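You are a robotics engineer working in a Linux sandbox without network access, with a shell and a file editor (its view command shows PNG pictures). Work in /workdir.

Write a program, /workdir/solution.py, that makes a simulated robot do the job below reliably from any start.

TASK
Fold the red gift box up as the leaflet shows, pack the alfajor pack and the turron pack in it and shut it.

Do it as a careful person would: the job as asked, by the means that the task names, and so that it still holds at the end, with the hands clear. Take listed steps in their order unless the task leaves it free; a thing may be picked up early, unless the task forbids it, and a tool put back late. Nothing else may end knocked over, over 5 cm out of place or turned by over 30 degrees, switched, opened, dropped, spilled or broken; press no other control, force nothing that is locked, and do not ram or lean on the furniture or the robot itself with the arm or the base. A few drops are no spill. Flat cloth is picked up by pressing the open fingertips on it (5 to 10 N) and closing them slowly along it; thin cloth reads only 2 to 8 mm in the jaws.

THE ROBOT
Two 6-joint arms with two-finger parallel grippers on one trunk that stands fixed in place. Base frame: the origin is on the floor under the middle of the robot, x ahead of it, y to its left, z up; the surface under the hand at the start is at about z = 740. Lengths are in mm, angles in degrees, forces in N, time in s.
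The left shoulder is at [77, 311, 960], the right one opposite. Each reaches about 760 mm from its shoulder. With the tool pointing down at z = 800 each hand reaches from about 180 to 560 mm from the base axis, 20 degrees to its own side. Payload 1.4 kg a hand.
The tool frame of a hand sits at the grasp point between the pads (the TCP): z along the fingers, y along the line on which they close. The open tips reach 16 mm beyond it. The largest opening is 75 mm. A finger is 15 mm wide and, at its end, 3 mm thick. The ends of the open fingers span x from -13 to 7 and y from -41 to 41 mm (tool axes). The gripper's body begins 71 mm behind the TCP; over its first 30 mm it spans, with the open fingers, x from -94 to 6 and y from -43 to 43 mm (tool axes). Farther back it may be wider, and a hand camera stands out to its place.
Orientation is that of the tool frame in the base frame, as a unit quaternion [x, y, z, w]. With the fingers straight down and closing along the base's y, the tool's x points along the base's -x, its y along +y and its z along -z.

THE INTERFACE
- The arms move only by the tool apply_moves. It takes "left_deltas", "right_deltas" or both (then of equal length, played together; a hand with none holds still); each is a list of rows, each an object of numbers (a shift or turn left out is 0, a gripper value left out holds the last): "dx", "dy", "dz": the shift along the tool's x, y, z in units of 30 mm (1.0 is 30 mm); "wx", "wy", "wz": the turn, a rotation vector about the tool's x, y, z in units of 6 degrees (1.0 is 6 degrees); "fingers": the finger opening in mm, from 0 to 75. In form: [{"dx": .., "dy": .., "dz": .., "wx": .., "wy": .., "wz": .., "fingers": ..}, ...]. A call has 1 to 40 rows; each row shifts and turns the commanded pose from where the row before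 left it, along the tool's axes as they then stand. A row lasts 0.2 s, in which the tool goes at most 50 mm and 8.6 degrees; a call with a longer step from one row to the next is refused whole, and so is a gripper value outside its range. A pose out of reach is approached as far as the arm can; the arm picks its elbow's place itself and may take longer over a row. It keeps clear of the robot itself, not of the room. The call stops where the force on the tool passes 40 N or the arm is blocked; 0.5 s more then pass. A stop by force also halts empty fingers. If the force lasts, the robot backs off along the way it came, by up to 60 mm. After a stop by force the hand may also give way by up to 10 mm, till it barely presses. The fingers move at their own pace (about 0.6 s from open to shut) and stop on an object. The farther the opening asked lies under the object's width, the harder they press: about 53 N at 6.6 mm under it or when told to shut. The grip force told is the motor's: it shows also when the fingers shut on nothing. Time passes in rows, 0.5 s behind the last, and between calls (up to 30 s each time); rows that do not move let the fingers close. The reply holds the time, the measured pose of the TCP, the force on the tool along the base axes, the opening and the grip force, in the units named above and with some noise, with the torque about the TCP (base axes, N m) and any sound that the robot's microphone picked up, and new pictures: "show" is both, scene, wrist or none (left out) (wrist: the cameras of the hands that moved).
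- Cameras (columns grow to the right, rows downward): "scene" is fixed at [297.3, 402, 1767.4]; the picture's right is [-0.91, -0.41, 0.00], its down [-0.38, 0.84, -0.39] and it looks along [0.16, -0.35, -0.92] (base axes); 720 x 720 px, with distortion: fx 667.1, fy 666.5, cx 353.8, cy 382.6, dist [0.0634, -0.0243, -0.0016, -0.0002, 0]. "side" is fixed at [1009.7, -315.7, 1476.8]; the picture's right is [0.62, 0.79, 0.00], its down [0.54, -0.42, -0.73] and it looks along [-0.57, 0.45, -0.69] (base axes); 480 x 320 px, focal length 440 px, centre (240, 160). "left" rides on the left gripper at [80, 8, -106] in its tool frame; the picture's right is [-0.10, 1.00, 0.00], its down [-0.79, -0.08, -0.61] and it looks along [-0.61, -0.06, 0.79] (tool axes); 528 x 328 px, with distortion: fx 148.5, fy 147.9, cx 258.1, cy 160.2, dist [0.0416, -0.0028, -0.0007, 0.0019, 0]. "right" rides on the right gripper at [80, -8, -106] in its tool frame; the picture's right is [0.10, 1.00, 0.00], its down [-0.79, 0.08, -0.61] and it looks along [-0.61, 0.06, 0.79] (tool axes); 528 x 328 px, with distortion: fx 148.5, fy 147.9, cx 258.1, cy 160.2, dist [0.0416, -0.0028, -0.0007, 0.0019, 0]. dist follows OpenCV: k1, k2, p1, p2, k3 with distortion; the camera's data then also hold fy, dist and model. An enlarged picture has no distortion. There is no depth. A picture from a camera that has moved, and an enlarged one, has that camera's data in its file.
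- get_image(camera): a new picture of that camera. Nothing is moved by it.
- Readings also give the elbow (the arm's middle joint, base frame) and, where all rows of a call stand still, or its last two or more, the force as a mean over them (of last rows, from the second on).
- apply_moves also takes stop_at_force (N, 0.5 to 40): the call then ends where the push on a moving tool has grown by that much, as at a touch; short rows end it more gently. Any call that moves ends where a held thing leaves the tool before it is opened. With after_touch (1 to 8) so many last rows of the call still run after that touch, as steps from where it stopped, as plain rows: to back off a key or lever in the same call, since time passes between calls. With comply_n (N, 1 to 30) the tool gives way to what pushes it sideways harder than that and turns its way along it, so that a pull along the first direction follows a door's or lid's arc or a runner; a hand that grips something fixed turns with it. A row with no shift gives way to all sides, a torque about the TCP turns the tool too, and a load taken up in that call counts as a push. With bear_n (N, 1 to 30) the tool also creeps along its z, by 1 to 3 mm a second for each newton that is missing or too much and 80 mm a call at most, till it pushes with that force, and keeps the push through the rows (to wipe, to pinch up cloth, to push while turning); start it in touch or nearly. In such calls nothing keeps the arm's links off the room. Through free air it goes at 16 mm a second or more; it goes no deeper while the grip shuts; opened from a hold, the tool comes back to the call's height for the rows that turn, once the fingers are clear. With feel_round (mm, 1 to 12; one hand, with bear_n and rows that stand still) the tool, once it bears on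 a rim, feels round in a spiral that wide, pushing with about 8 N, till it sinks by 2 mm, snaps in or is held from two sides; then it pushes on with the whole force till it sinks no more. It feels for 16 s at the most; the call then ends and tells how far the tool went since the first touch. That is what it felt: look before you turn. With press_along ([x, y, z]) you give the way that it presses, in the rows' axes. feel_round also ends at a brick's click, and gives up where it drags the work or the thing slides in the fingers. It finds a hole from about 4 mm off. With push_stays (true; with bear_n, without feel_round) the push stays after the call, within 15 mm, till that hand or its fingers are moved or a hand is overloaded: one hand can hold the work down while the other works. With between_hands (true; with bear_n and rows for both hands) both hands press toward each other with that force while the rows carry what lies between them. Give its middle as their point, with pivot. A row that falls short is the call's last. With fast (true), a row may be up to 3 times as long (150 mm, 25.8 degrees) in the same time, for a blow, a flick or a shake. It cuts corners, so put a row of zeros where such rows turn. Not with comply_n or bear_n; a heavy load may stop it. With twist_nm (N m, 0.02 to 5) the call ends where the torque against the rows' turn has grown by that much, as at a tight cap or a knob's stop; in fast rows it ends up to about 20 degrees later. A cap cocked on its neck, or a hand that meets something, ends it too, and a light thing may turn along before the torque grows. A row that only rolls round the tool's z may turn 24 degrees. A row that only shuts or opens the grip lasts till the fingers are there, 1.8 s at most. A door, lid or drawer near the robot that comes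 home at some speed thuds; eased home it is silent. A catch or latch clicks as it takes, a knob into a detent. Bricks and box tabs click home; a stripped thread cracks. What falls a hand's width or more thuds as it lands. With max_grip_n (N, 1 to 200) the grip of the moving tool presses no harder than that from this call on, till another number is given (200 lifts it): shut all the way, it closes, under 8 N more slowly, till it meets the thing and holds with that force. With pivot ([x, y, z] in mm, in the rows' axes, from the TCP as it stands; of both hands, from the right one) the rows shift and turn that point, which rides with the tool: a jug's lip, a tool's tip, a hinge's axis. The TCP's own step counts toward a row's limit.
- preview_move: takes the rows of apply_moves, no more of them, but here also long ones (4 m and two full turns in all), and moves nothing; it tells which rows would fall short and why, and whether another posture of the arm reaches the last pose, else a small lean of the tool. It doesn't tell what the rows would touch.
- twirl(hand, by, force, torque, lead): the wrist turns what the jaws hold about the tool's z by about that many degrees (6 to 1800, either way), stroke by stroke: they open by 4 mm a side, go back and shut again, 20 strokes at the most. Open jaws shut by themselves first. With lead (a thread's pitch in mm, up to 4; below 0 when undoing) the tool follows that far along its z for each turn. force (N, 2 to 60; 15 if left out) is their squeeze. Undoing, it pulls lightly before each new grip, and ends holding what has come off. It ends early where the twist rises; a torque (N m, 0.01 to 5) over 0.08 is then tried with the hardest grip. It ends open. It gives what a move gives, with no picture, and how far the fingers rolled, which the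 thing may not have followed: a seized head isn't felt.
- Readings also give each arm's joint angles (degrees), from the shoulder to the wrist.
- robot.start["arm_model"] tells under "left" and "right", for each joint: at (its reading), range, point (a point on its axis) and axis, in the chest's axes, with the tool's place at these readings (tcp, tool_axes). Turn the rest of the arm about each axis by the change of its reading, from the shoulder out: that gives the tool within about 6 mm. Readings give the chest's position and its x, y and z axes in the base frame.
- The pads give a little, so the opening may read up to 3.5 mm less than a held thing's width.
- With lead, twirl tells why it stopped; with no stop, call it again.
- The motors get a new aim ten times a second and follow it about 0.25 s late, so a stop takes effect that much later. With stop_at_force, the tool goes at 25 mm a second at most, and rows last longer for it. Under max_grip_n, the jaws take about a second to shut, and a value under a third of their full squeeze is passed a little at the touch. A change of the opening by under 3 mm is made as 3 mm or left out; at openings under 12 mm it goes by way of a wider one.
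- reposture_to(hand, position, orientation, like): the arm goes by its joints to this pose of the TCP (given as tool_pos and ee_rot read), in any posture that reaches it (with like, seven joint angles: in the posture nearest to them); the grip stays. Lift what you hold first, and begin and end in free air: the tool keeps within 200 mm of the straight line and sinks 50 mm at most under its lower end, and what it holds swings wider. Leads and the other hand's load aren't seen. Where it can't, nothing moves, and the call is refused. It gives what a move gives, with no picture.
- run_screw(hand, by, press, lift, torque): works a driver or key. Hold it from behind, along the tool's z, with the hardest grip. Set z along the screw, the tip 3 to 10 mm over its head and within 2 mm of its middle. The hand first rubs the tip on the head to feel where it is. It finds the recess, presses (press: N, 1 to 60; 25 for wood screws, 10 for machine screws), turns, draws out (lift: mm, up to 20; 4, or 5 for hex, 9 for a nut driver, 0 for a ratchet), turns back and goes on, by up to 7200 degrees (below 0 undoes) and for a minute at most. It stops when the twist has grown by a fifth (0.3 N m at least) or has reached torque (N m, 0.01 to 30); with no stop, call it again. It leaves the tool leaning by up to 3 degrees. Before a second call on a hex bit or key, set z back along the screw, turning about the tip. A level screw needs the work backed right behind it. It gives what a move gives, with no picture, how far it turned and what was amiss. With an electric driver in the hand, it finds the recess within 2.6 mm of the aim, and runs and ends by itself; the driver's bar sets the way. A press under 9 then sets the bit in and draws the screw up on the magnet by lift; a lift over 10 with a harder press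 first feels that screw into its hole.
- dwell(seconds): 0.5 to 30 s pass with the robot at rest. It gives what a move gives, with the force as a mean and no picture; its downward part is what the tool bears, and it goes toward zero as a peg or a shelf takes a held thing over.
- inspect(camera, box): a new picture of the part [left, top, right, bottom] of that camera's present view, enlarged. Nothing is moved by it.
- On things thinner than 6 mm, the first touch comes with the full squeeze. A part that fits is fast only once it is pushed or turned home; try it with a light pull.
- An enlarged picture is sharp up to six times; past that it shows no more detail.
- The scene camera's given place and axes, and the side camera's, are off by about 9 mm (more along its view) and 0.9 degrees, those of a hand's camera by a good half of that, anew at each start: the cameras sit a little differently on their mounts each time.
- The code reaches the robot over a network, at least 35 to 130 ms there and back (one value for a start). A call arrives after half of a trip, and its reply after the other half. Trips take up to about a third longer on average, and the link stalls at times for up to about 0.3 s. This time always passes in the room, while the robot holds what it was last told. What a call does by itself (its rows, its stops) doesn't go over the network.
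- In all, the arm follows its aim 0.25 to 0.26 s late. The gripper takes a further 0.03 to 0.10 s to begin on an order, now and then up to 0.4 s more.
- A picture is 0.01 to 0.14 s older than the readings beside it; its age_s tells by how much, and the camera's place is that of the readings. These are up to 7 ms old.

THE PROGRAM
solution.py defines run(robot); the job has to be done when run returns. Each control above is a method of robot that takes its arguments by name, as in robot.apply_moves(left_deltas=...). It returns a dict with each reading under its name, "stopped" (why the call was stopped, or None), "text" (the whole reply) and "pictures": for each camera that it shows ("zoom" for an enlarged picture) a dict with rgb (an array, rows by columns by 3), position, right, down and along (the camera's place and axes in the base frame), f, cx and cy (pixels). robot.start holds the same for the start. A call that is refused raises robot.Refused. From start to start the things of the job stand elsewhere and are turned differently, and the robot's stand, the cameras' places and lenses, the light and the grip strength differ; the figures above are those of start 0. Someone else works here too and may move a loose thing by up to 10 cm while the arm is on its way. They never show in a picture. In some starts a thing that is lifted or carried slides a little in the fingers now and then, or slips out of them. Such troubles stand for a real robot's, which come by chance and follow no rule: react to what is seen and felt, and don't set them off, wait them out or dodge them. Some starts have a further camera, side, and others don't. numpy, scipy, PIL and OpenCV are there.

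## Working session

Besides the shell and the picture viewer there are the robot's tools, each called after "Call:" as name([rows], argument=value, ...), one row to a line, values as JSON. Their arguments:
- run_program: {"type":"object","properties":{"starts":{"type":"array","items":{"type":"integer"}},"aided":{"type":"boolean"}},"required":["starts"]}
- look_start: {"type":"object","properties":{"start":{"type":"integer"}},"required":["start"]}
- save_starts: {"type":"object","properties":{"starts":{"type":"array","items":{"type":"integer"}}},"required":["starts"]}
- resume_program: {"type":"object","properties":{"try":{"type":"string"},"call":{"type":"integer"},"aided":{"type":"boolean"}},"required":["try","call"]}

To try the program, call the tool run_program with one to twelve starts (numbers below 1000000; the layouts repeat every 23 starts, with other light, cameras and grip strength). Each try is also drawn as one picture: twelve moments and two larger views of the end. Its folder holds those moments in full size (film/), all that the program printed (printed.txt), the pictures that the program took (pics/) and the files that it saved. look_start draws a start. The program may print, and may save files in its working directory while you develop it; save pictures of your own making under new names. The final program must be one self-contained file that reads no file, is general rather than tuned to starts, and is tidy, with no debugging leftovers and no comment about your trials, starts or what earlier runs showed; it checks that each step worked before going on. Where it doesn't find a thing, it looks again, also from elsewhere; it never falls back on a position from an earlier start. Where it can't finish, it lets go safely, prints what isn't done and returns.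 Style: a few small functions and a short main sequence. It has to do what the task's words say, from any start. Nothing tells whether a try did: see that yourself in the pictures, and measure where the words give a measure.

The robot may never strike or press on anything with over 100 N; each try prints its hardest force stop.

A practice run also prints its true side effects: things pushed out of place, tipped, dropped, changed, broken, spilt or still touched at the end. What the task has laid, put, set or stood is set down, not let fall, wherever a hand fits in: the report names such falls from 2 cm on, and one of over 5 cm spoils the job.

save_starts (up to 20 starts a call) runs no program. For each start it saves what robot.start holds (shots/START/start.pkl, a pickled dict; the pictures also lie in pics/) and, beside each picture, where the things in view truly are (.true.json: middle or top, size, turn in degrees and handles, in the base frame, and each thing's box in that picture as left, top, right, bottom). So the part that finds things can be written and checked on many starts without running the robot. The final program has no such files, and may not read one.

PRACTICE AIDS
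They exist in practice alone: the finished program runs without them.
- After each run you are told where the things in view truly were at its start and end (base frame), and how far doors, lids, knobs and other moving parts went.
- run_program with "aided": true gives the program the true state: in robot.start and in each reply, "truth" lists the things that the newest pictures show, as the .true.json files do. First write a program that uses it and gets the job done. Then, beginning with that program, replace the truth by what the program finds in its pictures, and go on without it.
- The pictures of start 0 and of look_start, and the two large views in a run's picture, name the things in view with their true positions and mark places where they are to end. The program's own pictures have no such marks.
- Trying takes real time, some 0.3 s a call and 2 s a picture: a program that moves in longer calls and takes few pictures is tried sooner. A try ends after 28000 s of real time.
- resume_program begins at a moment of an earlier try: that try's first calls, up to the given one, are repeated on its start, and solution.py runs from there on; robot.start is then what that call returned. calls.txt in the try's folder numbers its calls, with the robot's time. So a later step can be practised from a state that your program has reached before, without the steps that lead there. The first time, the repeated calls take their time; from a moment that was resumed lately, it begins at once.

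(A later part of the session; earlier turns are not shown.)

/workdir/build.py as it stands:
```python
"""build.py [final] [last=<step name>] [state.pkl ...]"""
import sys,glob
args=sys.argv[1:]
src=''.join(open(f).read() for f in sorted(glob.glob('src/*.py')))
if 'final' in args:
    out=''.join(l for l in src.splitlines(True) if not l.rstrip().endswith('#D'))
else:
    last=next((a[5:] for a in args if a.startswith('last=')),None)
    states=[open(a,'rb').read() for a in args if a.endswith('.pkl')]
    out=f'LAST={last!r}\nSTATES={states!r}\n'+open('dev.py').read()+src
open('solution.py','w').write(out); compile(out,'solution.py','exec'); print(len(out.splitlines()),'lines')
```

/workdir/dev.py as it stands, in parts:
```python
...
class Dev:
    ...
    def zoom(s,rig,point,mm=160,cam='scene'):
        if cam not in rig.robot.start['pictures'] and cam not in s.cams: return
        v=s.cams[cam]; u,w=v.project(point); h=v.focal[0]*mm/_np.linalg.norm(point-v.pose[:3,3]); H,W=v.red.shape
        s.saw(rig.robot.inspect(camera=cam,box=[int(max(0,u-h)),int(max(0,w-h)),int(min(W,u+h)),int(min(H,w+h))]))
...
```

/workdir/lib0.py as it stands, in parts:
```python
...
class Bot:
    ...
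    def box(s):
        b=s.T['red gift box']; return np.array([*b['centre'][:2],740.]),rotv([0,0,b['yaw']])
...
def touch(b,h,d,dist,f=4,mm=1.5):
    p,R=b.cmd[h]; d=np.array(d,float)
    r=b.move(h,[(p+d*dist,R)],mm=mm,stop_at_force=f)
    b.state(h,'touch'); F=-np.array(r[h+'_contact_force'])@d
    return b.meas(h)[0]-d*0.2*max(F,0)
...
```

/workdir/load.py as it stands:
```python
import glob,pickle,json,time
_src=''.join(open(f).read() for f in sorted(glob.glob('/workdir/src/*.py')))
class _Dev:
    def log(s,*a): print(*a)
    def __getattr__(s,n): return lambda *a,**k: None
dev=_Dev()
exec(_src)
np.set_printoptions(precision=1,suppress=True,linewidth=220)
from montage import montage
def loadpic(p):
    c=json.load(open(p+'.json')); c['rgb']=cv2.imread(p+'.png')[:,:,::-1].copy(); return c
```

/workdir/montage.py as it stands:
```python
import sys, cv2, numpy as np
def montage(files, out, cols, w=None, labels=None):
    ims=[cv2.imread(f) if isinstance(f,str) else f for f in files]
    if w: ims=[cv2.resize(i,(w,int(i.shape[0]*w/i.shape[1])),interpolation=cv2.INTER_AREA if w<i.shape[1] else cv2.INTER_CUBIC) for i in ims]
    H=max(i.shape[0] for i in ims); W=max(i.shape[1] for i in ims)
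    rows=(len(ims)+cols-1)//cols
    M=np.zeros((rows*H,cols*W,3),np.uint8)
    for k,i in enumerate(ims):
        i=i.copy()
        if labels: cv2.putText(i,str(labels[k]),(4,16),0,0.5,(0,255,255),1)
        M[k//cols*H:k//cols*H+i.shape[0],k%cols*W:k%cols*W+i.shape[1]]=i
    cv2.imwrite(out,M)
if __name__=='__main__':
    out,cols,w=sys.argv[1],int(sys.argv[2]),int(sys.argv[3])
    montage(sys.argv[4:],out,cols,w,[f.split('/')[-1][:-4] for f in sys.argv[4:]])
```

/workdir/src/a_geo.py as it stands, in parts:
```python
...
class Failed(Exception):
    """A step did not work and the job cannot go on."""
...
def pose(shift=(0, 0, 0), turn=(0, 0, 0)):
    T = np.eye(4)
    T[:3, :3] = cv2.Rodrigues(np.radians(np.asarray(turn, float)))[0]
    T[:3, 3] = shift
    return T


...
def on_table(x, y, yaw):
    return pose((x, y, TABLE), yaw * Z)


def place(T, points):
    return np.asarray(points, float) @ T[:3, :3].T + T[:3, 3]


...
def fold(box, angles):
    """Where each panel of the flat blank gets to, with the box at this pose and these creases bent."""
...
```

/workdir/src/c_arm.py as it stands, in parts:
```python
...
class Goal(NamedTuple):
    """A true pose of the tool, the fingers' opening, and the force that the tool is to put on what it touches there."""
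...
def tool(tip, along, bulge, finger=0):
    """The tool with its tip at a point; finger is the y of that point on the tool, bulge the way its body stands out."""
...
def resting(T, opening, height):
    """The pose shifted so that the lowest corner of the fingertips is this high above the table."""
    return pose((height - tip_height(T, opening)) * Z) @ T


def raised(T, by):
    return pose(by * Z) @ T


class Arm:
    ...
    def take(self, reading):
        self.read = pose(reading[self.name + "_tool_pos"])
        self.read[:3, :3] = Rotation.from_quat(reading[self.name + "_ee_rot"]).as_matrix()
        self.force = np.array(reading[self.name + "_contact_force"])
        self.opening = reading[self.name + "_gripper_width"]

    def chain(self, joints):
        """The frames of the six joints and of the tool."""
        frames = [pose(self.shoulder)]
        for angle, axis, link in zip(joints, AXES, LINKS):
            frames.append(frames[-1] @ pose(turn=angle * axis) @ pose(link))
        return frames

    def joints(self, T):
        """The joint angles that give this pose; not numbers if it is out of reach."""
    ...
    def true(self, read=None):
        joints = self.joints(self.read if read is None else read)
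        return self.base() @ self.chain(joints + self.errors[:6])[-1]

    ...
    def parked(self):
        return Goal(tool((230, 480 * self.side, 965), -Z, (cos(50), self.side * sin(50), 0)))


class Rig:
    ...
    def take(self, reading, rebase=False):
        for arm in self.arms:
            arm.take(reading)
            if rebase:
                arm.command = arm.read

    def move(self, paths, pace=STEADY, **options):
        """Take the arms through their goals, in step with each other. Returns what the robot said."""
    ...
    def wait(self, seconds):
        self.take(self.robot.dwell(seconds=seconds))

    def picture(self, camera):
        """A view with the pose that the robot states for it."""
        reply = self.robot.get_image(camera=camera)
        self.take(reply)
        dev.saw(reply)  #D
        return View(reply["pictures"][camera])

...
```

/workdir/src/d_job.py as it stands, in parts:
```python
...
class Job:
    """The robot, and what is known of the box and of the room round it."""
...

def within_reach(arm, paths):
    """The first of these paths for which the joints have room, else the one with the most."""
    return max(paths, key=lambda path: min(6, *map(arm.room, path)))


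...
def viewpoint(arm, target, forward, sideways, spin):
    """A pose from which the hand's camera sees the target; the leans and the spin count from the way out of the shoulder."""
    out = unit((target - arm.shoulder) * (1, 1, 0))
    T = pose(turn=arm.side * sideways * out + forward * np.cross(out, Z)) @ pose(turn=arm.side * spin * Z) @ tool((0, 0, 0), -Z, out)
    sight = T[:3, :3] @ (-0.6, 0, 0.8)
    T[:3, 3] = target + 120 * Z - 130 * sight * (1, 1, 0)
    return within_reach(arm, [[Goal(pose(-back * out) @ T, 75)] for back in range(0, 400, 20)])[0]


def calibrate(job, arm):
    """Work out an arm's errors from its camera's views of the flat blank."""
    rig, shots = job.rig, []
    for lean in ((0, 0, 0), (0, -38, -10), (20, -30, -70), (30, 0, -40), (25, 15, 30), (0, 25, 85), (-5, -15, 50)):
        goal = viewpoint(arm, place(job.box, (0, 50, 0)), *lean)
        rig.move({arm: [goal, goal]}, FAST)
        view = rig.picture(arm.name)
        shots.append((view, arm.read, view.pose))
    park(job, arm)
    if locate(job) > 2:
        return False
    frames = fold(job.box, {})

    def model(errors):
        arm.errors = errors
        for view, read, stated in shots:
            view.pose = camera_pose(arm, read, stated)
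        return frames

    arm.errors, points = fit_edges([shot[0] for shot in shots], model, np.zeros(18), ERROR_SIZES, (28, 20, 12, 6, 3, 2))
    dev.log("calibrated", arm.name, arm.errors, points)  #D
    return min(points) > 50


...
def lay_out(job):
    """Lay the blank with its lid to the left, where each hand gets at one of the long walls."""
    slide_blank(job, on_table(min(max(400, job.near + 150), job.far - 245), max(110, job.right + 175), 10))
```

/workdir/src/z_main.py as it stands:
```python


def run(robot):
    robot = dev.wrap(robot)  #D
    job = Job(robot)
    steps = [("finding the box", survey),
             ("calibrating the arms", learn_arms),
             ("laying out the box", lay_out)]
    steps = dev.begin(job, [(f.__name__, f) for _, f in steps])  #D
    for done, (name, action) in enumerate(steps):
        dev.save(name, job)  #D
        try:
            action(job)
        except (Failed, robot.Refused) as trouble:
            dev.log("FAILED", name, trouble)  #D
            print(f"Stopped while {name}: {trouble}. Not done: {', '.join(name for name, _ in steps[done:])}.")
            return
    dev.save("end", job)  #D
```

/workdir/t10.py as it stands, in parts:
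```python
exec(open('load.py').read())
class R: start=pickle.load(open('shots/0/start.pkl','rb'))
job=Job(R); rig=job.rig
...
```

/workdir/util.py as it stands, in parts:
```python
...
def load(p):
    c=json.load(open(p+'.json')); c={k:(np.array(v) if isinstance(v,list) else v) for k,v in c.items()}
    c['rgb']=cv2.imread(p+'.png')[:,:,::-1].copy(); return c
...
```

```bash
cd /workdir && sed -i 's/goal = viewpoint(arm, place(job.box, (0, 50, 0)), \*lean)/goal = viewpoint(arm, np.maximum(place(job.box, (0, 50, 0)), (430, 0, 0)), *lean)/' src/d_job.py && cat > src/e_fold.py <<'E'


# ---------------------------------------------------------------- bending creases

class Touch(NamedTuple):
    """A fingertip's place in the plane across a crease: out along the flat panel and up from its underside.

    The fingers point in, slope degrees below the flat panel; if they are open, the place is the outer finger's.
    """
    out: float
    up: float
    slope: float
    fingers: float = 0
    force: tuple = (0, 0)


def across(job, arm, panel, offset, touches, leans=range(0, 50, 8)):
    """Goals for touches, offset along a panel's crease. The hand leans along the crease as little as its reach allows."""
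    parent, crease, way, _ = PANELS[panel]
    frame = fold(job.box, job.angles)[parent]
    origin = place(frame, (*crease, 0) + offset * abs(np.cross(Z, way)))
    out, up = frame[:3, :3] @ way, frame[:3, 2]
    side = np.cross(up, out)
    side *= np.sign(side @ (origin - arm.shoulder))

    def goal(touch, lean):
        along = -cos(lean) * (cos(touch.slope) * out + sin(touch.slope) * up) + sin(lean) * side
        tip = origin + touch.out * out + (touch.up + 6 * sin(lean) * sin(touch.slope)) * up
        outer = np.sign(np.cross(side, -up) @ out) * touch.fingers / 2
        return Goal(tool(tip, along, side, outer), touch.fingers, touch.force[0] * out + touch.force[1] * up)

    return within_reach(arm, [[goal(touch, lean) for touch in touches] for lean in leans])


def pushing(angle, radius, slope, force=2):
    """The shut fingertips behind a panel that is bent by this angle."""
    return Touch(radius * cos(angle) + 4 * sin(angle), radius * sin(angle) - 4 * cos(angle) + CARD / 2, slope, 0,
                 (-force * sin(angle), force * cos(angle)))


def length_of(panel):
    _, crease, way, _ = PANELS[panel]
    return ((OUTLINES[panel] - (*crease, 0)) @ way).max()


def hover(job, plan, height=50):
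    """Bring the hands over the first goals that plan() gives, and follow the box if it is no longer there."""
    for _ in range(3):
        job.rig.move({arm: [Goal(raised(goal.pose, by), goal.fingers) for by in (height + 50, height)] for arm, goal in plan().items()}, FAST)
        if locate(job) < 15:
            return
    raise Failed("the box does not stay in its place")


def hold(job, arm, goal):
    job.rig.move({arm: [Goal(raised(goal.pose, 8), 0)]})
    job.rig.move({arm: [Goal(goal.pose, 0), goal]}, 10)


def let_go(job, arm, height=90):
    T = arm.true()
    job.rig.move({arm: [Goal(raised(T, 8)), Goal(raised(T, height))]})


def pry(job, arm, panel, offset):
    """Raise a flat panel by its edge, which one fingertip takes along by friction, so that it stays a little open."""
    rig, length = job.rig, length_of(panel)
    arc = [Touch(length * cos(a), length * sin(a) + 0.3, 75, 50, (-5 * cos(a) - sin(a), cos(a) * min(1, a / 8) - 5 * sin(a)))
           for a in (0, 2, 5, 10, 16, 23, 30, 37, 44, 44, 44)]
    touches = [Touch(length + 6, 45, 75, 50), Touch(length + 5, 8, 75, 50), Touch(length + 4, 0, 75, 50), *arc,
               Touch(length * cos(44) + 6, length * sin(44) + 6, 75, 50), Touch(length + 6, 60, 75, 50)]
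    for _ in range(4):
        rig.move({arm: across(job, arm, panel, offset, touches)[:1]})
        locate(job, [arm], [panel])
        if job.angles[panel] > 8:
            return
        path = across(job, arm, panel, offset, touches)
        rig.move({arm: path[1:2]})
        rig.move({arm: path[2:3]}, SLOW)  #D
        rig.move({arm: path[3:4]}, SLOW)  #D
        dev.zoom(rig, place(path[3].pose, 16 * Z), 90)  #D
        rig.move({arm: path[4:-2]}, SLOW)  #D
        dev.zoom(rig, place(path[3].pose, 16 * Z), 90)  #D
        rig.move({arm: path[-2:]})
        job.angles[panel] = 12
    raise Failed(f"the {panel} does not come off the table")


def crease(job, arm, path, back, seconds=6):
    """Push a panel along the path, give its crease time to set, and ease off along the way back."""
    job.rig.move({arm: path}, 15)
    dev.zoom(job.rig, job.box[:3, 3], 260)  #D
    job.rig.wait(seconds)
    job.rig.move({arm: back})


def raise_back_wall(job):
    left, right = job.rig.arms

    def holding():
        return across(job, right, "front", 0, [Touch(-34, CARD + 2, 42, 0, (0, -16))])[0]

    hover(job, lambda: {right: holding(), left: across(job, left, "flap", 0, [Touch(63, 0, 75, 50)])[0]})
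    hold(job, right, holding())
    pry(job, left, "flap", 0)
    lift = [(255, 35, 45), (250, 4, 45), (222, 4, 45), (205, 45, 35), (176, 95, 20), (156, 120, 12), (91, 100, 10), (46, 80, 20), (13, 62, 38)]
    arc = [pushing(angle, 57, slope, 3) for angle, slope in ((95, 44), (110, 48), (125, 52), (140, 55))]
    path = across(job, left, "back", 0, [Touch(*t) for t in lift] + arc + arc[2::-1] + [Touch(20, 58, 40), Touch(150, 110, 50)])
    crease(job, left, path[:-5], path[-5:])
    job.angles.update(back=80, flap=15)
    locate(job, free=["back", "lid", "flap"])
    let_go(job, right)
    if job.angles["back"] < 60:
        raise Failed("the back wall does not stand")


def raise_front_wall(job):
    left, right = job.rig.arms

    def holding():
        return across(job, left, "left outer", 0, [Touch(-68, CARD, 55)])[0]

    def holding():
        return Goal(resting(job.box @ tool((-25, 25, 0), (sin(35), 0, -cos(35)), X), 0, CARD), 0, -14 * Z)

    job.rig.move({left: [Goal(job.box @ tool((-230, 170, 130), (sin(35), 0, -cos(35)), X)), Goal(job.box @ tool((-170, 25, 110), (sin(35), 0, -cos(35)), X))]}, FAST)
    job.rig.move({left: [Goal(raised(holding().pose, 30))], right: across(job, right, "front", -25, [Touch(71, 60, 75, 50)])}, FAST)
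    hold(job, left, holding())
    pry(job, right, "front", -25)
    arc = [pushing(angle, 52, 48, 1 + angle / 60) for angle in range(20, 141, 15)]
    path = across(job, right, "front", -25, [Touch(80, 35, 48), Touch(77, 4, 48), Touch(54, 4, 48)] + arc + arc[-3:2:-2] + [Touch(60, 70, 48)])
    crease(job, right, path[:-4], path[-4:])
    job.angles["front"] = 82
    locate(job, free=["front"])
    if job.angles["front"] < 65:
        raise Failed("the front wall does not stand")
E
python3 - <<'E'
s=open('/workdir/src/z_main.py').read()
s=s.replace('''("laying out the box", lay_out)]''','''("laying out the box", lay_out),
             ("raising the back wall", raise_back_wall),
             ("raising the front wall", raise_front_wall)]''')
open('/workdir/src/z_main.py','w').write(s)
E
cat > fake.py <<'E'
# offline dry run: ideal robot; records poses, reports joint room, wrist x, wrist gap, gripper-table clearance
exec(open('load.py').read())
def gripper_points(w):
    P=[]
    for s in(-1,1):
        for z,x0,t in ((16,-5,2.5),(3,-16,5),(-10,-28,7.5),(-22,-39,13),(-35,-50,20),(-50,-95,27)):
            for x in np.linspace(x0,7,4):
                for y in (0,t): P.append((x,s*min(47,w/2+y),z))
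    for z in(-60,-86):
        for x in np.linspace(-95,7,5):
            for y in np.linspace(-47,47,5): P.append((x,y,z))
    for z in(-100,-125,-145,-170):
        for a in range(0,360,45): P.append((-44+30*cos(a),30*sin(a),z))
    for x in(10,30,50,70): P.append((x,0,-124))
    for x in(75,101):
        for y in(-21,21):
            for z in(-106,-134): P.append((x,y,z))
    return np.array(P,float)
class Fake:
    class Refused(Exception): pass
    def __init__(s):
        s.start=pickle.load(open('shots/0/start.pkl','rb')); s.T={}; s.w={'left':75,'right':75}; s.track=[]; s.t=0; s.n=0
        for h,sd in(('left',1),('right',-1)): s.T[h]=Arm(h,sd).parked().pose
        s.start=s.reply()
    def reply(s):
        r=dict(text='',stopped=None,clock=s.t)
        for h in s.T:
            r[h+'_tool_pos']=s.T[h][:3,3]; r[h+'_ee_rot']=Rotation.from_matrix(s.T[h][:3,:3]).as_quat(); r[h+'_contact_force']=[0,0,0]; r[h+'_gripper_width']=s.w[h]; r[h+'_grasp_force']=0
        return r
    def apply_moves(s,fast=False,**kw):
        rows={h:kw[h+'_deltas'] for h in s.T if h+'_deltas' in kw}; s.n+=1
        for i in range(len(next(iter(rows.values())))):
            for h,R in rows.items():
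                g=lambda *k: np.array([R[i].get(a,0) for a in k]); d,t=g('dx','dy','dz')*30,g('wx','wy','wz')*6
                assert np.linalg.norm(d)<(150 if fast else 50) and np.linalg.norm(t)<(25.8 if fast else 8.6),(d,t)
                s.T[h]=s.T[h]@pose(d,t); s.w[h]=R[i].get('fingers',s.w[h])
            s.t+=.2; s.track.append((s.n,dict(s.T),dict(s.w)))
        s.t+=.5; return s.reply()
    def dwell(s,seconds): s.t+=seconds; return s.reply()
def locate(job,arms=(),free=()):
    for k in free: job.angles.setdefault(k,0)
    return 0
dev.log=lambda *a:None
def report(job,verbose=False):
    F=job.rig.robot; out={}
    for n,T,w in F.track:
        W={};G={}
        for a in job.rig.arms:
            q=a.joints(T[a.name]); fr=a.chain(q); W[a.name]=np.linspace(fr[3][:3,3],fr[4][:3,3],5); G[a.name]=place(T[a.name],gripper_points(w[a.name]))
        body=lambda h:G[h][96:]
        row=[min(np.minimum(a.joints(T[a.name])-LIMITS[0],LIMITS[1]-a.joints(T[a.name])).min() for a in job.rig.arms),
             min(W[h][-1,0] for h in W),min(G[h][:,0].min() for h in W),np.linalg.norm(W['left'][:,None]-W['right'][None],axis=2).min(),
             np.linalg.norm(G['left'][:,None]-G['right'][None],axis=2).min(),min(body(h)[:,2].min() for h in W)-TABLE]
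        out[n]=np.minimum(out.get(n,1e9),row)
    if verbose:
        for n,r in out.items(): print('   ',n,r)
    A=np.array(list(out.values())); return f'room,wristx,gripx,wristgap,gripgap,bodyz {A.min(0)} at {np.array(list(out))[A.argmin(0)]} t={F.t:.0f}'
def trial(box,angles,*steps,verbose=False):
    job=Job(Fake()); job.box=box; job.angles=dict(angles); job.near,job.far,job.right=box[0,3]-150,box[0,3]+300,box[1,3]-200
    try:
        for s in steps: s(job)
    except Failed as e: print('FAILED',e)
    print(box[:2,3],report(job,verbose)); return job
E
cat > t11.py <<'E'
exec(open('fake.py').read())
for x,y in((400,110),(400,195),(475,110),(470,195)): trial(on_table(x,y,10),{},raise_back_wall,raise_front_wall,verbose=y==110 and x==400)
E
python3 t11.py
```

```text
    1 [ 14.7 277.6 160.7 488.7 274.7  70.9]
    2 [ 42.7 387.9 243.  491.3 275.8  28.9]
    3 [ 42.7 387.9 243.  496.2 280.4  -4.1]
    4 [ 43.7 387.8 242.9 501.  311.   -4.1]
    5 [ 47.2 388.  243.1 495.2 301.4  -4.1]
    6 [ 48.2 388.1 243.2 493.2 299.2  -4.1]
    7 [ 48.2 388.1 243.3 486.5 282.8  -4.1]
    8 [ 46.1 388.1 243.3 476.1 279.4  -4.1]
    9 [ 40.7 387.8 242.9 485.2 295.1  -4.1]
    10 [ 43.7 387.8 242.9 501.  311.   -4.1]
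    11 [  7.6 315.5 193.2 341.2  96.7  -4.1]
    12 [ 40.1 366.1 242.2 298.8  75.2  -4.1]
    13 [ 37.1 335.9 212.5 318.2  84.1  -4.1]
    14 [ 46.  335.9 212.5 498.9 257.6   3.9]
    15 [ 17.4  77.3 -25.1 321.3 107.8  85.9]
    16 [ 35.9 233.4 129.1 213.   53.7  79. ]
    17 [ 35.9 304.4 202.  217.3  53.9  57. ]
    18 [ 35.9 296.6 183.2 219.4  53.8  48. ]
    19 [ 38.5 296.6 183.2 227.   62.7  48. ]
    20 [ 39.3 296.6 183.2 220.1  62.6  48. ]
    21 [ 39.3 296.6 183.2 218.7  63.8  48. ]
    22 [ 39.3 296.6 183.2 212.1  47.8  48. ]
    23 [ 39.  296.6 183.2 204.6  30.5  48. ]
    24 [ 35.9 296.6 183.2 214.1  43.7  48. ]
    25 [ 38.5 296.6 183.2 227.   62.7  48. ]
    26 [ 39.3 296.6 183.2 219.6  34.4  29. ]
    27 [ 39.3 296.6 183.2 210.4  24.4  48. ]
[400. 110.] room,wristx,gripx,wristgap,gripgap,bodyz [  7.6  77.3 -25.1 204.6  24.4  -4.1] at [11 15 15 23 27  3] t=59
[400. 195.] room,wristx,gripx,wristgap,gripgap,bodyz [  4.2  77.3 -25.1 192.2  24.1 -11.3] at [15 15 15 23 27  3] t=60
[475. 110.] room,wristx,gripx,wristgap,gripgap,bodyz [  8.7 152.3  49.9 193.7  24.7  -8. ] at [11 15 15 23 27  3] t=59
FAILED the right hand cannot reach [475. 158. 856.]Traceback (most recent call last):
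  File "/workdir/t11.py", line 2, in <module>
    for x,y in((400,110),(400,195),(475,110),(470,195)): trial(on_table(x,y,10),{},raise_back_wall,raise_front_wall,verbose=y==110 and x==400)
                                                         ~~~~~^^^^^^^^^^^^^^^^^^^^^^^^^^^^^^^^^^^^^^^^^^^^^^^^^^^^^^^^^^^^^^^^^^^^^^^^^^^^^^^^
  File "<string>", line 63, in trial
  File "<string>", line 57, in report
    return umr_minimum(a, axis, None, out, keepdims, initial, where)
ValueError: zero-size array to reduction operation minimum which has no identity
```

```bash
cd /workdir && python3 - <<'E'
s=open('src/d_job.py').read()
s=s.replace('''def within_reach(arm, paths):
    """The first of these paths for which the joints have room, else the one with the most."""
    return max(paths, key=lambda path: min(6, *map(arm.room, path)))''','''def within_reach(arm, paths, enough=16):
    """The first of these paths for which the joints have enough room, else the one with the most."""
    return max(paths, key=lambda path: min(enough, *map(arm.room, path)))''')
s=s.replace("for back in range(0, 400, 20)])[0]","for back in range(0, 400, 20)], 6)[0]")
s=s.replace("min(max(400, job.near + 150), job.far - 245), max(110, job.right + 175), 10)","min(max(400, job.near + 125), job.far - 245), max(90, job.right + 165), 10)")
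open('src/d_job.py','w').write(s)
s=open('src/e_fold.py').read()
s=s.replace('''    def holding():
        return across(job, left, "left outer", 0, [Touch(-68, CARD, 55)])[0]

''','')
s=s.replace('''    job.rig.move({left: [Goal(job.box @ tool((-230, 170, 130), (sin(35), 0, -cos(35)), X)), Goal(job.box @ tool((-170, 25, 110), (sin(35), 0, -cos(35)), X))]}, FAST)
''','''    job.rig.move({left: [Goal(job.box @ tool(tip, -Z, X)) for tip in ((0, 230, 270), (-25, 0, 270))]}, FAST)
''')
open('src/e_fold.py','w').write(s)
E
sed -i 's/for x,y in(.*)): trial/for x,y in((400,90),(400,185),(450,90),(450,185)): trial/; s/verbose=y==110 and x==400/verbose=0/' t11.py; python3 t11.py; python3 build.py
```

```text
FAILED the left hand cannot reach [ 361.  317. 1026.]
[400.  90.] room,wristx,gripx,wristgap,gripgap,bodyz [  9.1 278.4 161.6 299.1  74.7  -2.5] at [11  1  1 12 12  3] t=33
FAILED the left hand cannot reach [ 361.  412. 1026.]
[400. 185.] room,wristx,gripx,wristgap,gripgap,bodyz [  7.2 243.3 156.8 308.6  74.6 -10.4] at [11 11  1 12 12  3] t=35
FAILED the left hand cannot reach [ 411.  317. 1026.]
[450.  90.] room,wristx,gripx,wristgap,gripgap,bodyz [ 10.5 283.6 166.8 299.2  73.2  -5.3] at [11  1  1 12 12  3] t=33
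FAILED the left hand cannot reach [ 411.  412. 1026.]
[450. 185.] room,wristx,gripx,wristgap,gripgap,bodyz [  8.6 276.9 161.4 304.3  75.9 -11.9] at [11  1  1 12 12  3] t=34
851 lines
```

```bash
cd /workdir && sed -i 's/tool(tip, -Z, X)) for tip in ((0, 230, 270), (-25, 0, 270))/tool(tip, X - Z, X)) for tip in ((30, 230, 260), (30, 0, 260))/' src/e_fold.py && python3 t11.py; python3 build.py
```

```text
[400.  90.] room,wristx,gripx,wristgap,gripgap,bodyz [  9.1 278.4 161.6 186.1  24.4  -2.5] at [11  1  1 16 27  3] t=60
[400. 185.] room,wristx,gripx,wristgap,gripgap,bodyz [  7.2 243.3 156.8 187.9  24.2 -10.4] at [11 11  1 16 27  3] t=61
[450.  90.] room,wristx,gripx,wristgap,gripgap,bodyz [ 10.5 283.6 166.8 187.1  24.6  -5.3] at [11  1  1 16 27  3] t=59
[450. 185.] room,wristx,gripx,wristgap,gripgap,bodyz [  8.6 276.9 161.4 177.4  22.  -11.9] at [11  1  1 16 27  3] t=60
851 lines
```

Call:
run_program(starts=[0,3,6,17], aided=true)

```text
start 0: the program crashed; ended at 2 s after 2 calls; force stops 0; side effects: none; picture: runs/020_start0/film.png
truly, at the start (base frame, mm): red gift box middle [480.0, 84.0, 741.0], turned 8.0 degrees; alfajor pack middle [490.0, -194.0, 758.0], turned 90.0 degrees; red gift box inside top [479.0, 88.0, 743.0], turned 8.0 degrees; turron pack middle [400.0, -194.0, 758.0], turned 90.0 degrees; sweets board middle [445.0, -194.0, 744.0], turned 90.0 degrees; red gift box tuck flap middle [443.0, 349.0, 741.0], turned to -0.0 degrees (shut 90.0, open 0.0); red gift box left front ear middle [377.0, -21.0, 741.0], turned to -0.0 degrees (shut 90.0, open 0.0); red gift box front wall middle [493.0, -6.0, 741.0], turned to 0.0 degrees (shut 90.0, open 0.0); red gift box left lid wing middle [350.0, 250.0, 741.0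], turned to 0.0 degrees (shut 90.0, open 0.0); red gift box lid middle [455.0, 264.0, 741.0], turned to -0.0 degrees (shut 90.0, open 0.0); red gift box left inner wall middle [285.0, 57.0, 741.0], turned to 0.0 degrees (shut 90.0, open 0.0); red gift box left wall top middle [320.0, 62.0, 741.0], turned to 0.0 degrees (shut 90.0, open 0.0); red gift box left outer wall middle [355.0, 67.0, 741.0], turned to -0.0 degrees (shut 90.0, open 0.0); red gift box right lid wing middle [560.0, 279.0, 741.0], turned to 0.0 degrees (shut 90.0, open 0.0); red gift box right front ear middle [608.0, 11.0, 741.0], turned to -0.0 degrees (shut 90.0, open 0.0); red gift box left back ear middle [353.0, 158.0, 741.0], turned to 0.0 degrees (shut 90.0, open 0.0)
truly, at the end (base frame, mm): red gift box middle [480.0, 84.0, 741.0], turned 8.0 degrees; alfajor pack middle [490.0, -194.0, 758.0], turned 90.0 degrees; red gift box inside top [479.0, 88.0, 743.0], turned 8.0 degrees; turron pack middle [400.0, -194.0, 758.0], turned 90.0 degrees; red gift box tuck flap middle [443.0, 349.0, 741.0], turned to -0.0 degrees (shut 90.0, open 0.0); red gift box left lid wing middle [350.0, 250.0, 741.0], turned to 0.0 degrees (shut 90.0, open 0.0); red gift box lid middle [455.0, 264.0, 741.0], turned to -0.0 degrees (shut 90.0, open 0.0); red gift box left back ear middle [353.0, 158.0, 741.0], turned to 0.0 degrees (shut 90.0, open 0.0); sweets board middle [445.0, -194.0, 744.0], turned 90.0 degrees
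truly, parts that move: red gift box tuck flap turns from 90 (shut) to 0 (open) degrees: -0 at the start, -0 to -0 on the way, -0 at the end; red gift box left front ear turns from 90 (shut) to 0 (open) degrees: -0 at the start, -0 to -0 on the way, -0 at the end; red gift box front wall turns from 90 (shut) to 0 (open) degrees: 0 at the start, 0 to 0 on the way, 0 at the end; red gift box left lid wing turns from 90 (shut) to 0 (open) degrees: 0 at the start, 0 to 0 on the way, 0 at the end; red gift box lid turns from 90 (shut) to 0 (open) degrees: -0 at the start, -0 to -0 on the way, -0 at the end; red gift box left inner wall turns from 90 (shut) to 0 (open) degrees: 0 at the start, 0 to 0 on the way, 0 at the end; red gift box left wall top turns from 90 (shut) to 0 (open) degrees: 0 at the start, 0 to 0 on the way, 0 at the end; red gift box left outer wall turns from 90 (shut) to 0 (open) degrees: -0 at the start, -0 to -0 on the way, -0 at the end
Traceback (most recent call last):
  File "solution.py", line 846, in run
    action(job)
    ~~~~~~^^^^^
  File "solution.py", line 574, in survey
    view = rig.picture("scene")
  File "solution.py", line 502, in picture
    self.take(reply)
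    ~~~~~~~~~^^^^^^^
  File "solution.py", line 470, in take
    arm.take(reading)
    ~~~~~~~~^^^^^^^^^
  File "solution.py", line 392, in take
    self.read = pose(reading[self.name + "_tool_pos"])
                     ~~~~~~~^^^^^^^^^^^^^^^^^^^^^^^^^
KeyError: 'left_tool_pos'

start 3: the program crashed; ended at 2 s after 2 calls; force stops 0; side effects: none; picture: runs/020_start3/film.png
truly, at the start (base frame, mm): red gift box middle [480.0, 198.0, 741.0], turned -34.0 degrees; alfajor pack middle [366.0, -137.0, 758.0], turned -51.0 degrees; red gift box inside top [482.0, 202.0, 743.0], turned -34.0 degrees; turron pack middle [436.0, -81.0, 758.0], turned -51.0 degrees; red gift box left front ear middle [333.0, 188.0, 741.0], turned to -0.0 degrees (shut 90.0, open 0.0); red gift box left outer wall middle [375.0, 268.0, 741.0], turned to -0.0 degrees (shut 90.0, open 0.0); red gift box left wall top middle [345.0, 288.0, 741.0], turned to 0.0 degrees (shut 90.0, open 0.0); red gift box left inner wall middle [316.0, 308.0, 741.0], turned to 0.0 degrees (shut 90.0, open 0.0); sweets board middle [401.0, -109.0, 744.0], turned -51.0 degrees; red gift box front wall middle [429.0, 122.0, 741.0], turned to 0.0 degrees (shut 90.0, open 0.0); red gift box left back ear middle [433.0, 338.0, 741.0], turned to 0.0 degrees (shut 90.0, open 0.0); red gift box back wall middle [531.0, 275.0, 741.0], turned to -0.0 degrees (shut 90.0, open 0.0); red gift box left lid wing middle [493.0, 409.0, 741.0], turned to 0.0 degrees (shut 90.0, open 0.0); red gift box right front ear middle [527.0, 59.0, 741.0], turned to -0.0 degrees (shut 90.0, open 0.0); red gift box right outer wall middle [585.0, 128.0, 741.0], turned to -0.0 degrees (shut 90.0, open 0.0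); red gift box lid middle [581.0, 349.0, 741.0], turned to -0.0 degrees (shut 90.0, open 0.0)
truly, at the end (base frame, mm): red gift box middle [480.0, 198.0, 741.0], turned -34.0 degrees; alfajor pack middle [366.0, -137.0, 758.0], turned -51.0 degrees; red gift box inside top [482.0, 202.0, 743.0], turned -34.0 degrees; turron pack middle [436.0, -81.0, 758.0], turned -51.0 degrees; red gift box left inner wall middle [316.0, 308.0, 741.0], turned to 0.0 degrees (shut 90.0, open 0.0); red gift box left wall top middle [345.0, 288.0, 741.0], turned to 0.0 degrees (shut 90.0, open 0.0); red gift box left back ear middle [433.0, 338.0, 741.0], turned to 0.0 degrees (shut 90.0, open 0.0); red gift box left outer wall middle [375.0, 268.0, 741.0], turned to -0.0 degrees (shut 90.0, open 0.0); red gift box left lid wing middle [493.0, 409.0, 741.0], turned to 0.0 degrees (shut 90.0, open 0.0); red gift box left front ear middle [333.0, 188.0, 741.0], turned to -0.0 degrees (shut 90.0, open 0.0); red gift box back wall middle [531.0, 275.0, 741.0], turned to -0.0 degrees (shut 90.0, open 0.0); red gift box lid middle [581.0, 349.0, 741.0], turned to -0.0 degrees (shut 90.0, open 0.0)
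truly, parts that move: red gift box left front ear turns from 90 (shut) to 0 (open) degrees: -0 at the start, -0 to -0 on the way, -0 at the end; red gift box left outer wall turns from 90 (shut) to 0 (open) degrees: -0 at the start, -0 to -0 on the way, -0 at the end; red gift box left wall top turns from 90 (shut) to 0 (open) degrees: 0 at the start, 0 to 0 on the way, 0 at the end; red gift box left inner wall turns from 90 (shut) to 0 (open) degrees: 0 at the start, 0 to 0 on the way, 0 at the end; red gift box front wall turns from 90 (shut) to 0 (open) degrees: 0 at the start, 0 to 0 on the way, 0 at the end; red gift box left back ear turns from 90 (shut) to 0 (open) degrees: 0 at the start, 0 to 0 on the way, 0 at the end; red gift box back wall turns from 90 (shut) to 0 (open) degrees: -0 at the start, -0 to -0 on the way, -0 at the end; red gift box left lid wing turns from 90 (shut) to 0 (open) degrees: 0 at the start, 0 to 0 on the way, 0 at the end
Traceback (most recent call last):
  File "solution.py", line 846, in run
    action(job)
    ~~~~~~^^^^^
  File "solution.py", line 574, in survey
    view = rig.picture("scene")
  File "solution.py", line 502, in picture
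    self.take(reply)
    ~~~~~~~~~^^^^^^^
  File "solution.py", line 470, in take
    arm.take(reading)
    ~~~~~~~~^^^^^^^^^
  File "solution.py", line 392, in take
    self.read = pose(reading[self.name + "_tool_pos"])
                     ~~~~~~~^^^^^^^^^^^^^^^^^^^^^^^^^
KeyError: 'left_tool_pos'

start 6: the program crashed; ended at 2 s after 2 calls; force stops 0; side effects: none; picture: runs/020_start6/film.png
truly, at the start (base frame, mm): red gift box middle [442.0, 113.0, 741.0], turned -122.0 degrees; alfajor pack middle [537.0, -306.0, 758.0], turned 93.0 degrees; red gift box inside top [445.0, 111.0, 743.0], turned -122.0 degrees; turron pack middle [447.0, -311.0, 758.0], turned 93.0 degrees; red gift box left front ear middle [427.0, 260.0, 741.0], turned to -0.0 degrees (shut 90.0, open 0.0); sweets board middle [492.0, -308.0, 744.0], turned 93.0 degrees; red gift box front wall middle [365.0, 161.0, 741.0], turned to 0.0 degrees (shut 90.0, open 0.0); red gift box left inner wall middle [546.0, 281.0, 741.0], turned to 0.0 degrees (shut 90.0, open 0.0); red gift box left wall top middle [528.0, 251.0, 741.0], turned to 0.0 degrees (shut 90.0, open 0.0); red gift box left outer wall middle [509.0, 220.0, 741.0], turned to -0.0 degrees (shut 90.0, open 0.0)
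truly, at the end (base frame, mm): red gift box middle [442.0, 113.0, 741.0], turned -122.0 degrees; alfajor pack middle [537.0, -306.0, 758.0], turned 93.0 degrees; red gift box inside top [445.0, 111.0, 743.0], turned -122.0 degrees; turron pack middle [447.0, -311.0, 758.0], turned 93.0 degrees; red gift box left front ear middle [427.0, 260.0, 741.0], turned to -0.0 degrees (shut 90.0, open 0.0); sweets board middle [492.0, -308.0, 744.0], turned 93.0 degrees; red gift box front wall middle [365.0, 161.0, 741.0], turned to 0.0 degrees (shut 90.0, open 0.0); red gift box left inner wall middle [546.0, 281.0, 741.0], turned to 0.0 degrees (shut 90.0, open 0.0); red gift box left wall top middle [528.0, 251.0, 741.0], turned to 0.0 degrees (shut 90.0, open 0.0)
truly, parts that move: red gift box left front ear turns from 90 (shut) to 0 (open) degrees: -0 at the start, -0 to -0 on the way, -0 at the end; red gift box front wall turns from 90 (shut) to 0 (open) degrees: 0 at the start, 0 to 0 on the way, 0 at the end; red gift box left inner wall turns from 90 (shut) to 0 (open) degrees: 0 at the start, 0 to 0 on the way, 0 at the end; red gift box left wall top turns from 90 (shut) to 0 (open) degrees: 0 at the start, 0 to 0 on the way, 0 at the end; red gift box left outer wall turns from 90 (shut) to 0 (open) degrees: -0 at the start, -0 to -0 on the way, -0 at the end
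Traceback (most recent call last):
  File "solution.py", line 846, in run
    action(job)
    ~~~~~~^^^^^
  File "solution.py", line 574, in survey
    view = rig.picture("scene")
  File "solution.py", line 502, in picture
    self.take(reply)
    ~~~~~~~~~^^^^^^^
  File "solution.py", line 470, in take
    arm.take(reading)
    ~~~~~~~~^^^^^^^^^
  File "solution.py", line 392, in take
    self.read = pose(reading[self.name + "_tool_pos"])
                     ~~~~~~~^^^^^^^^^^^^^^^^^^^^^^^^^
KeyError: 'left_tool_pos'

start 17: the program crashed; ended at 2 s after 2 calls; force stops 0; side effects: none; picture: runs/020_start17/film.png
truly, at the start (base frame, mm): red gift box middle [345.0, 132.0, 741.0], turned -22.0 degrees; alfajor pack middle [337.0, -234.0, 758.0], turned -94.0 degrees; red gift box inside top [346.0, 135.0, 743.0], turned -22.0 degrees; turron pack middle [427.0, -240.0, 758.0], turned -94.0 degrees; red gift box front wall middle [310.0, 47.0, 741.0], turned to 0.0 degrees (shut 90.0, open 0.0); red gift box left outer wall middle [228.0, 180.0, 741.0], turned to -0.0 degrees (shut 90.0, open 0.0); red gift box back wall middle [380.0, 216.0, 741.0], turned to -0.0 degrees (shut 90.0, open 0.0); red gift box left front ear middle [203.0, 93.0, 741.0], turned to -0.0 degrees (shut 90.0, open 0.0); red gift box left wall top middle [195.0, 193.0, 741.0], turned to -0.0 degrees (shut 90.0, open 0.0); red gift box left back ear middle [272.0, 259.0, 741.0], turned to 0.0 degrees (shut 90.0, open 0.0); red gift box right outer wall middle [461.0, 84.0, 741.0], turned to -0.0 degrees (shut 90.0, open 0.0); red gift box right front ear middle [418.0, 4.0, 741.0], turned to -0.0 degrees (shut 90.0, open 0.0); red gift box left inner wall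 middle [163.0, 207.0, 741.0], turned to -0.0 degrees (shut 90.0, open 0.0); red gift box right back ear middle [487.0, 171.0, 741.0], turned to 0.0 degrees (shut 90.0, open 0.0); red gift box right wall top middle [494.0, 70.0, 741.0], turned to 0.0 degrees (shut 90.0, open 0.0); red gift box lid middle [414.0, 299.0, 741.0], turned to -0.0 degrees (shut 90.0, open 0.0)
truly, at the end (base frame, mm): red gift box middle [345.0, 132.0, 741.0], turned -22.0 degrees; alfajor pack middle [337.0, -234.0, 758.0], turned -94.0 degrees; red gift box inside top [346.0, 135.0, 743.0], turned -22.0 degrees; turron pack middle [427.0, -240.0, 758.0], turned -94.0 degrees; red gift box left lid wing middle [316.0, 340.0, 741.0], turned to 0.0 degrees (shut 90.0, open 0.0); red gift box left back ear middle [272.0, 259.0, 741.0], turned to 0.0 degrees (shut 90.0, open 0.0); red gift box tuck flap middle [447.0, 379.0, 741.0], turned to -0.0 degrees (shut 90.0, open 0.0); red gift box lid middle [414.0, 299.0, 741.0], turned to -0.0 degrees (shut 90.0, open 0.0); sweets board middle [382.0, -237.0, 744.0], turned -94.0 degrees; red gift box left inner wall middle [163.0, 207.0, 741.0], turned to -0.0 degrees (shut 90.0, open 0.0); red gift box left wall top middle [195.0, 193.0, 741.0], turned to -0.0 degrees (shut 90.0, open 0.0); red gift box left outer wall middle [228.0, 180.0, 741.0], turned to -0.0 degrees (shut 90.0, open 0.0); red gift box back wall middle [380.0, 216.0, 741.0], turned to -0.0 degrees (shut 90.0, open 0.0); red gift box right lid wing middle [512.0, 259.0, 741.0], turned to 0.0 degrees (shut 90.0, open 0.0)
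truly, parts that move: red gift box front wall turns from 90 (shut) to 0 (open) degrees: 0 at the start, 0 to 0 on the way, 0 at the end; red gift box left outer wall turns from 90 (shut) to 0 (open) degrees: -0 at the start, -0 to -0 on the way, -0 at the end; red gift box back wall turns from 90 (shut) to 0 (open) degrees: -0 at the start, -0 to -0 on the way, -0 at the end; red gift box left front ear turns from 90 (shut) to 0 (open) degrees: -0 at the start, -0 to -0 on the way, -0 at the end; red gift box left wall top turns from 90 (shut) to 0 (open) degrees: -0 at the start, -0 to -0 on the way, -0 at the end; red gift box left back ear turns from 90 (shut) to 0 (open) degrees: 0 at the start, 0 to 0 on the way, 0 at the end; red gift box right outer wall turns from 90 (shut) to 0 (open) degrees: -0 at the start, -0 to -0 on the way, -0 at the end; red gift box right front ear turns from 90 (shut) to 0 (open) degrees: -0 at the start, -0 to -0 on the way, -0 at the end
Traceback (most recent call last):
  File "solution.py", line 846, in run
    action(job)
    ~~~~~~^^^^^
  File "solution.py", line 574, in survey
    view = rig.picture("scene")
  File "solution.py", line 502, in picture
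    self.take(reply)
    ~~~~~~~~~^^^^^^^
  File "solution.py", line 470, in take
    arm.take(reading)
    ~~~~~~~~^^^^^^^^^
  File "solution.py", line 392, in take
    self.read = pose(reading[self.name + "_tool_pos"])
                     ~~~~~~~^^^^^^^^^^^^^^^^^^^^^^^^^
KeyError: 'left_tool_pos'
```

```bash
cd /workdir && python3 - <<'E'
s=open('src/c_arm.py').read()
s=s.replace('''        reply = self.robot.get_image(camera=camera)
        self.take(reply)
''','''        reply = self.robot.get_image(camera=camera)
''')
open('src/c_arm.py','w').write(s)
E
python3 build.py
```

```text
850 lines
```

Call:
run_program(starts=[6], aided=true)

```text
start 6: the program ran to its end; ended at 105 s after 97 calls; force stops 0; side effects: sweet box is still touched; picture: runs/021_start6/film.png
truly, at the start (base frame, mm): red gift box middle [442.0, 113.0, 741.0], turned -122.0 degrees; alfajor pack middle [537.0, -306.0, 758.0], turned 93.0 degrees; red gift box inside top [445.0, 111.0, 743.0], turned -122.0 degrees; turron pack middle [447.0, -311.0, 758.0], turned 93.0 degrees; red gift box left front ear middle [427.0, 260.0, 741.0], turned to -0.0 degrees (shut 90.0, open 0.0); sweets board middle [492.0, -308.0, 744.0], turned 93.0 degrees; red gift box front wall middle [365.0, 161.0, 741.0], turned to 0.0 degrees (shut 90.0, open 0.0); red gift box left inner wall middle [546.0, 281.0, 741.0], turned to 0.0 degrees (shut 90.0, open 0.0); red gift box left wall top middle [528.0, 251.0, 741.0], turned to 0.0 degrees (shut 90.0, open 0.0); red gift box left outer wall middle [509.0, 220.0, 741.0], turned to -0.0 degrees (shut 90.0, open 0.0)
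truly, at the end (base frame, mm): red gift box middle [403.0, 103.0, 741.0], turned 8.0 degrees; alfajor pack middle [537.0, -306.0, 758.0], turned 93.0 degrees; red gift box inside top [402.0, 107.0, 743.0], turned 8.0 degrees; turron pack middle [447.0, -311.0, 758.0], turned 93.0 degrees; red gift box front wall middle [416.0, 13.0, 742.0], turned to 0.0 degrees (shut 90.0, open 0.0); red gift box tuck flap middle [366.0, 368.0, 742.0], turned to 1.0 degrees (shut 90.0, open 0.0); red gift box left front ear middle [300.0, -2.0, 742.0], turned to 0.1 degrees (shut 90.0, open 0.0); red gift box back wall middle [390.0, 194.0, 742.0], turned to 0.1 degrees (shut 90.0, open 0.0); red gift box lid middle [378.0, 283.0, 742.0], turned to -0.2 degrees (shut 90.0, open 0.0); red gift box left outer wall middle [278.0, 86.0, 741.0], turned to 0.0 degrees (shut 90.0, open 0.0); red gift box right front ear middle [531.0, 30.0, 742.0], turned to 0.0 degrees (shut 90.0, open 0.0); red gift box right outer wall middle [528.0, 120.0, 742.0], turned to 0.0 degrees (shut 90.0, open 0.0); red gift box left wall top middle [243.0, 81.0, 742.0], turned to -0.0 degrees (shut 90.0, open 0.0); red gift box right lid wing middle [483.0, 298.0, 742.0], turned to 0.6 degrees (shut 90.0, open 0.0); red gift box right wall top middle [563.0, 125.0, 742.0], turned to -0.1 degrees (shut 90.0, open 0.0); red gift box left lid wing middle [273.0, 269.0, 742.0], turned to 0.5 degrees (shut 90.0, open 0.0)
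truly, parts that move: red gift box left front ear turns from 90 (shut) to 0 (open) degrees: -0 at the start, -0 to 0.1 on the way, 0.1 at the end; red gift box front wall turns from 90 (shut) to 0 (open) degrees: 0 at the start, 0 to 0.3 on the way, 0 at the end; red gift box left inner wall turns from 90 (shut) to 0 (open) degrees: 0 at the start, -0.1 to 0 on the way, -0.1 at the end; red gift box left wall top turns from 90 (shut) to 0 (open) degrees: 0 at the start, 0 to 0.3 on the way, -0 at the end; red gift box left outer wall turns from 90 (shut) to 0 (open) degrees: -0 at the start, -0 to -0 on the way, 0 at the end; red gift box right outer wall turns from 90 (shut) to 0 (open) degrees: -0 at the start, -0.1 to 0.1 on the way, 0 at the end; red gift box right front ear turns from 90 (shut) to 0 (open) degrees: -0 at the start, -0.1 to 0.2 on the way, 0 at the end; red gift box back wall turns from 90 (shut) to 0 (open) degrees: -0 at the start, -0.1 to 4.4 on the way, 0.1 at the end
Stopped while raise_back_wall: the flap does not come off the table. Not done: raise_back_wall, raise_front_wall.
```

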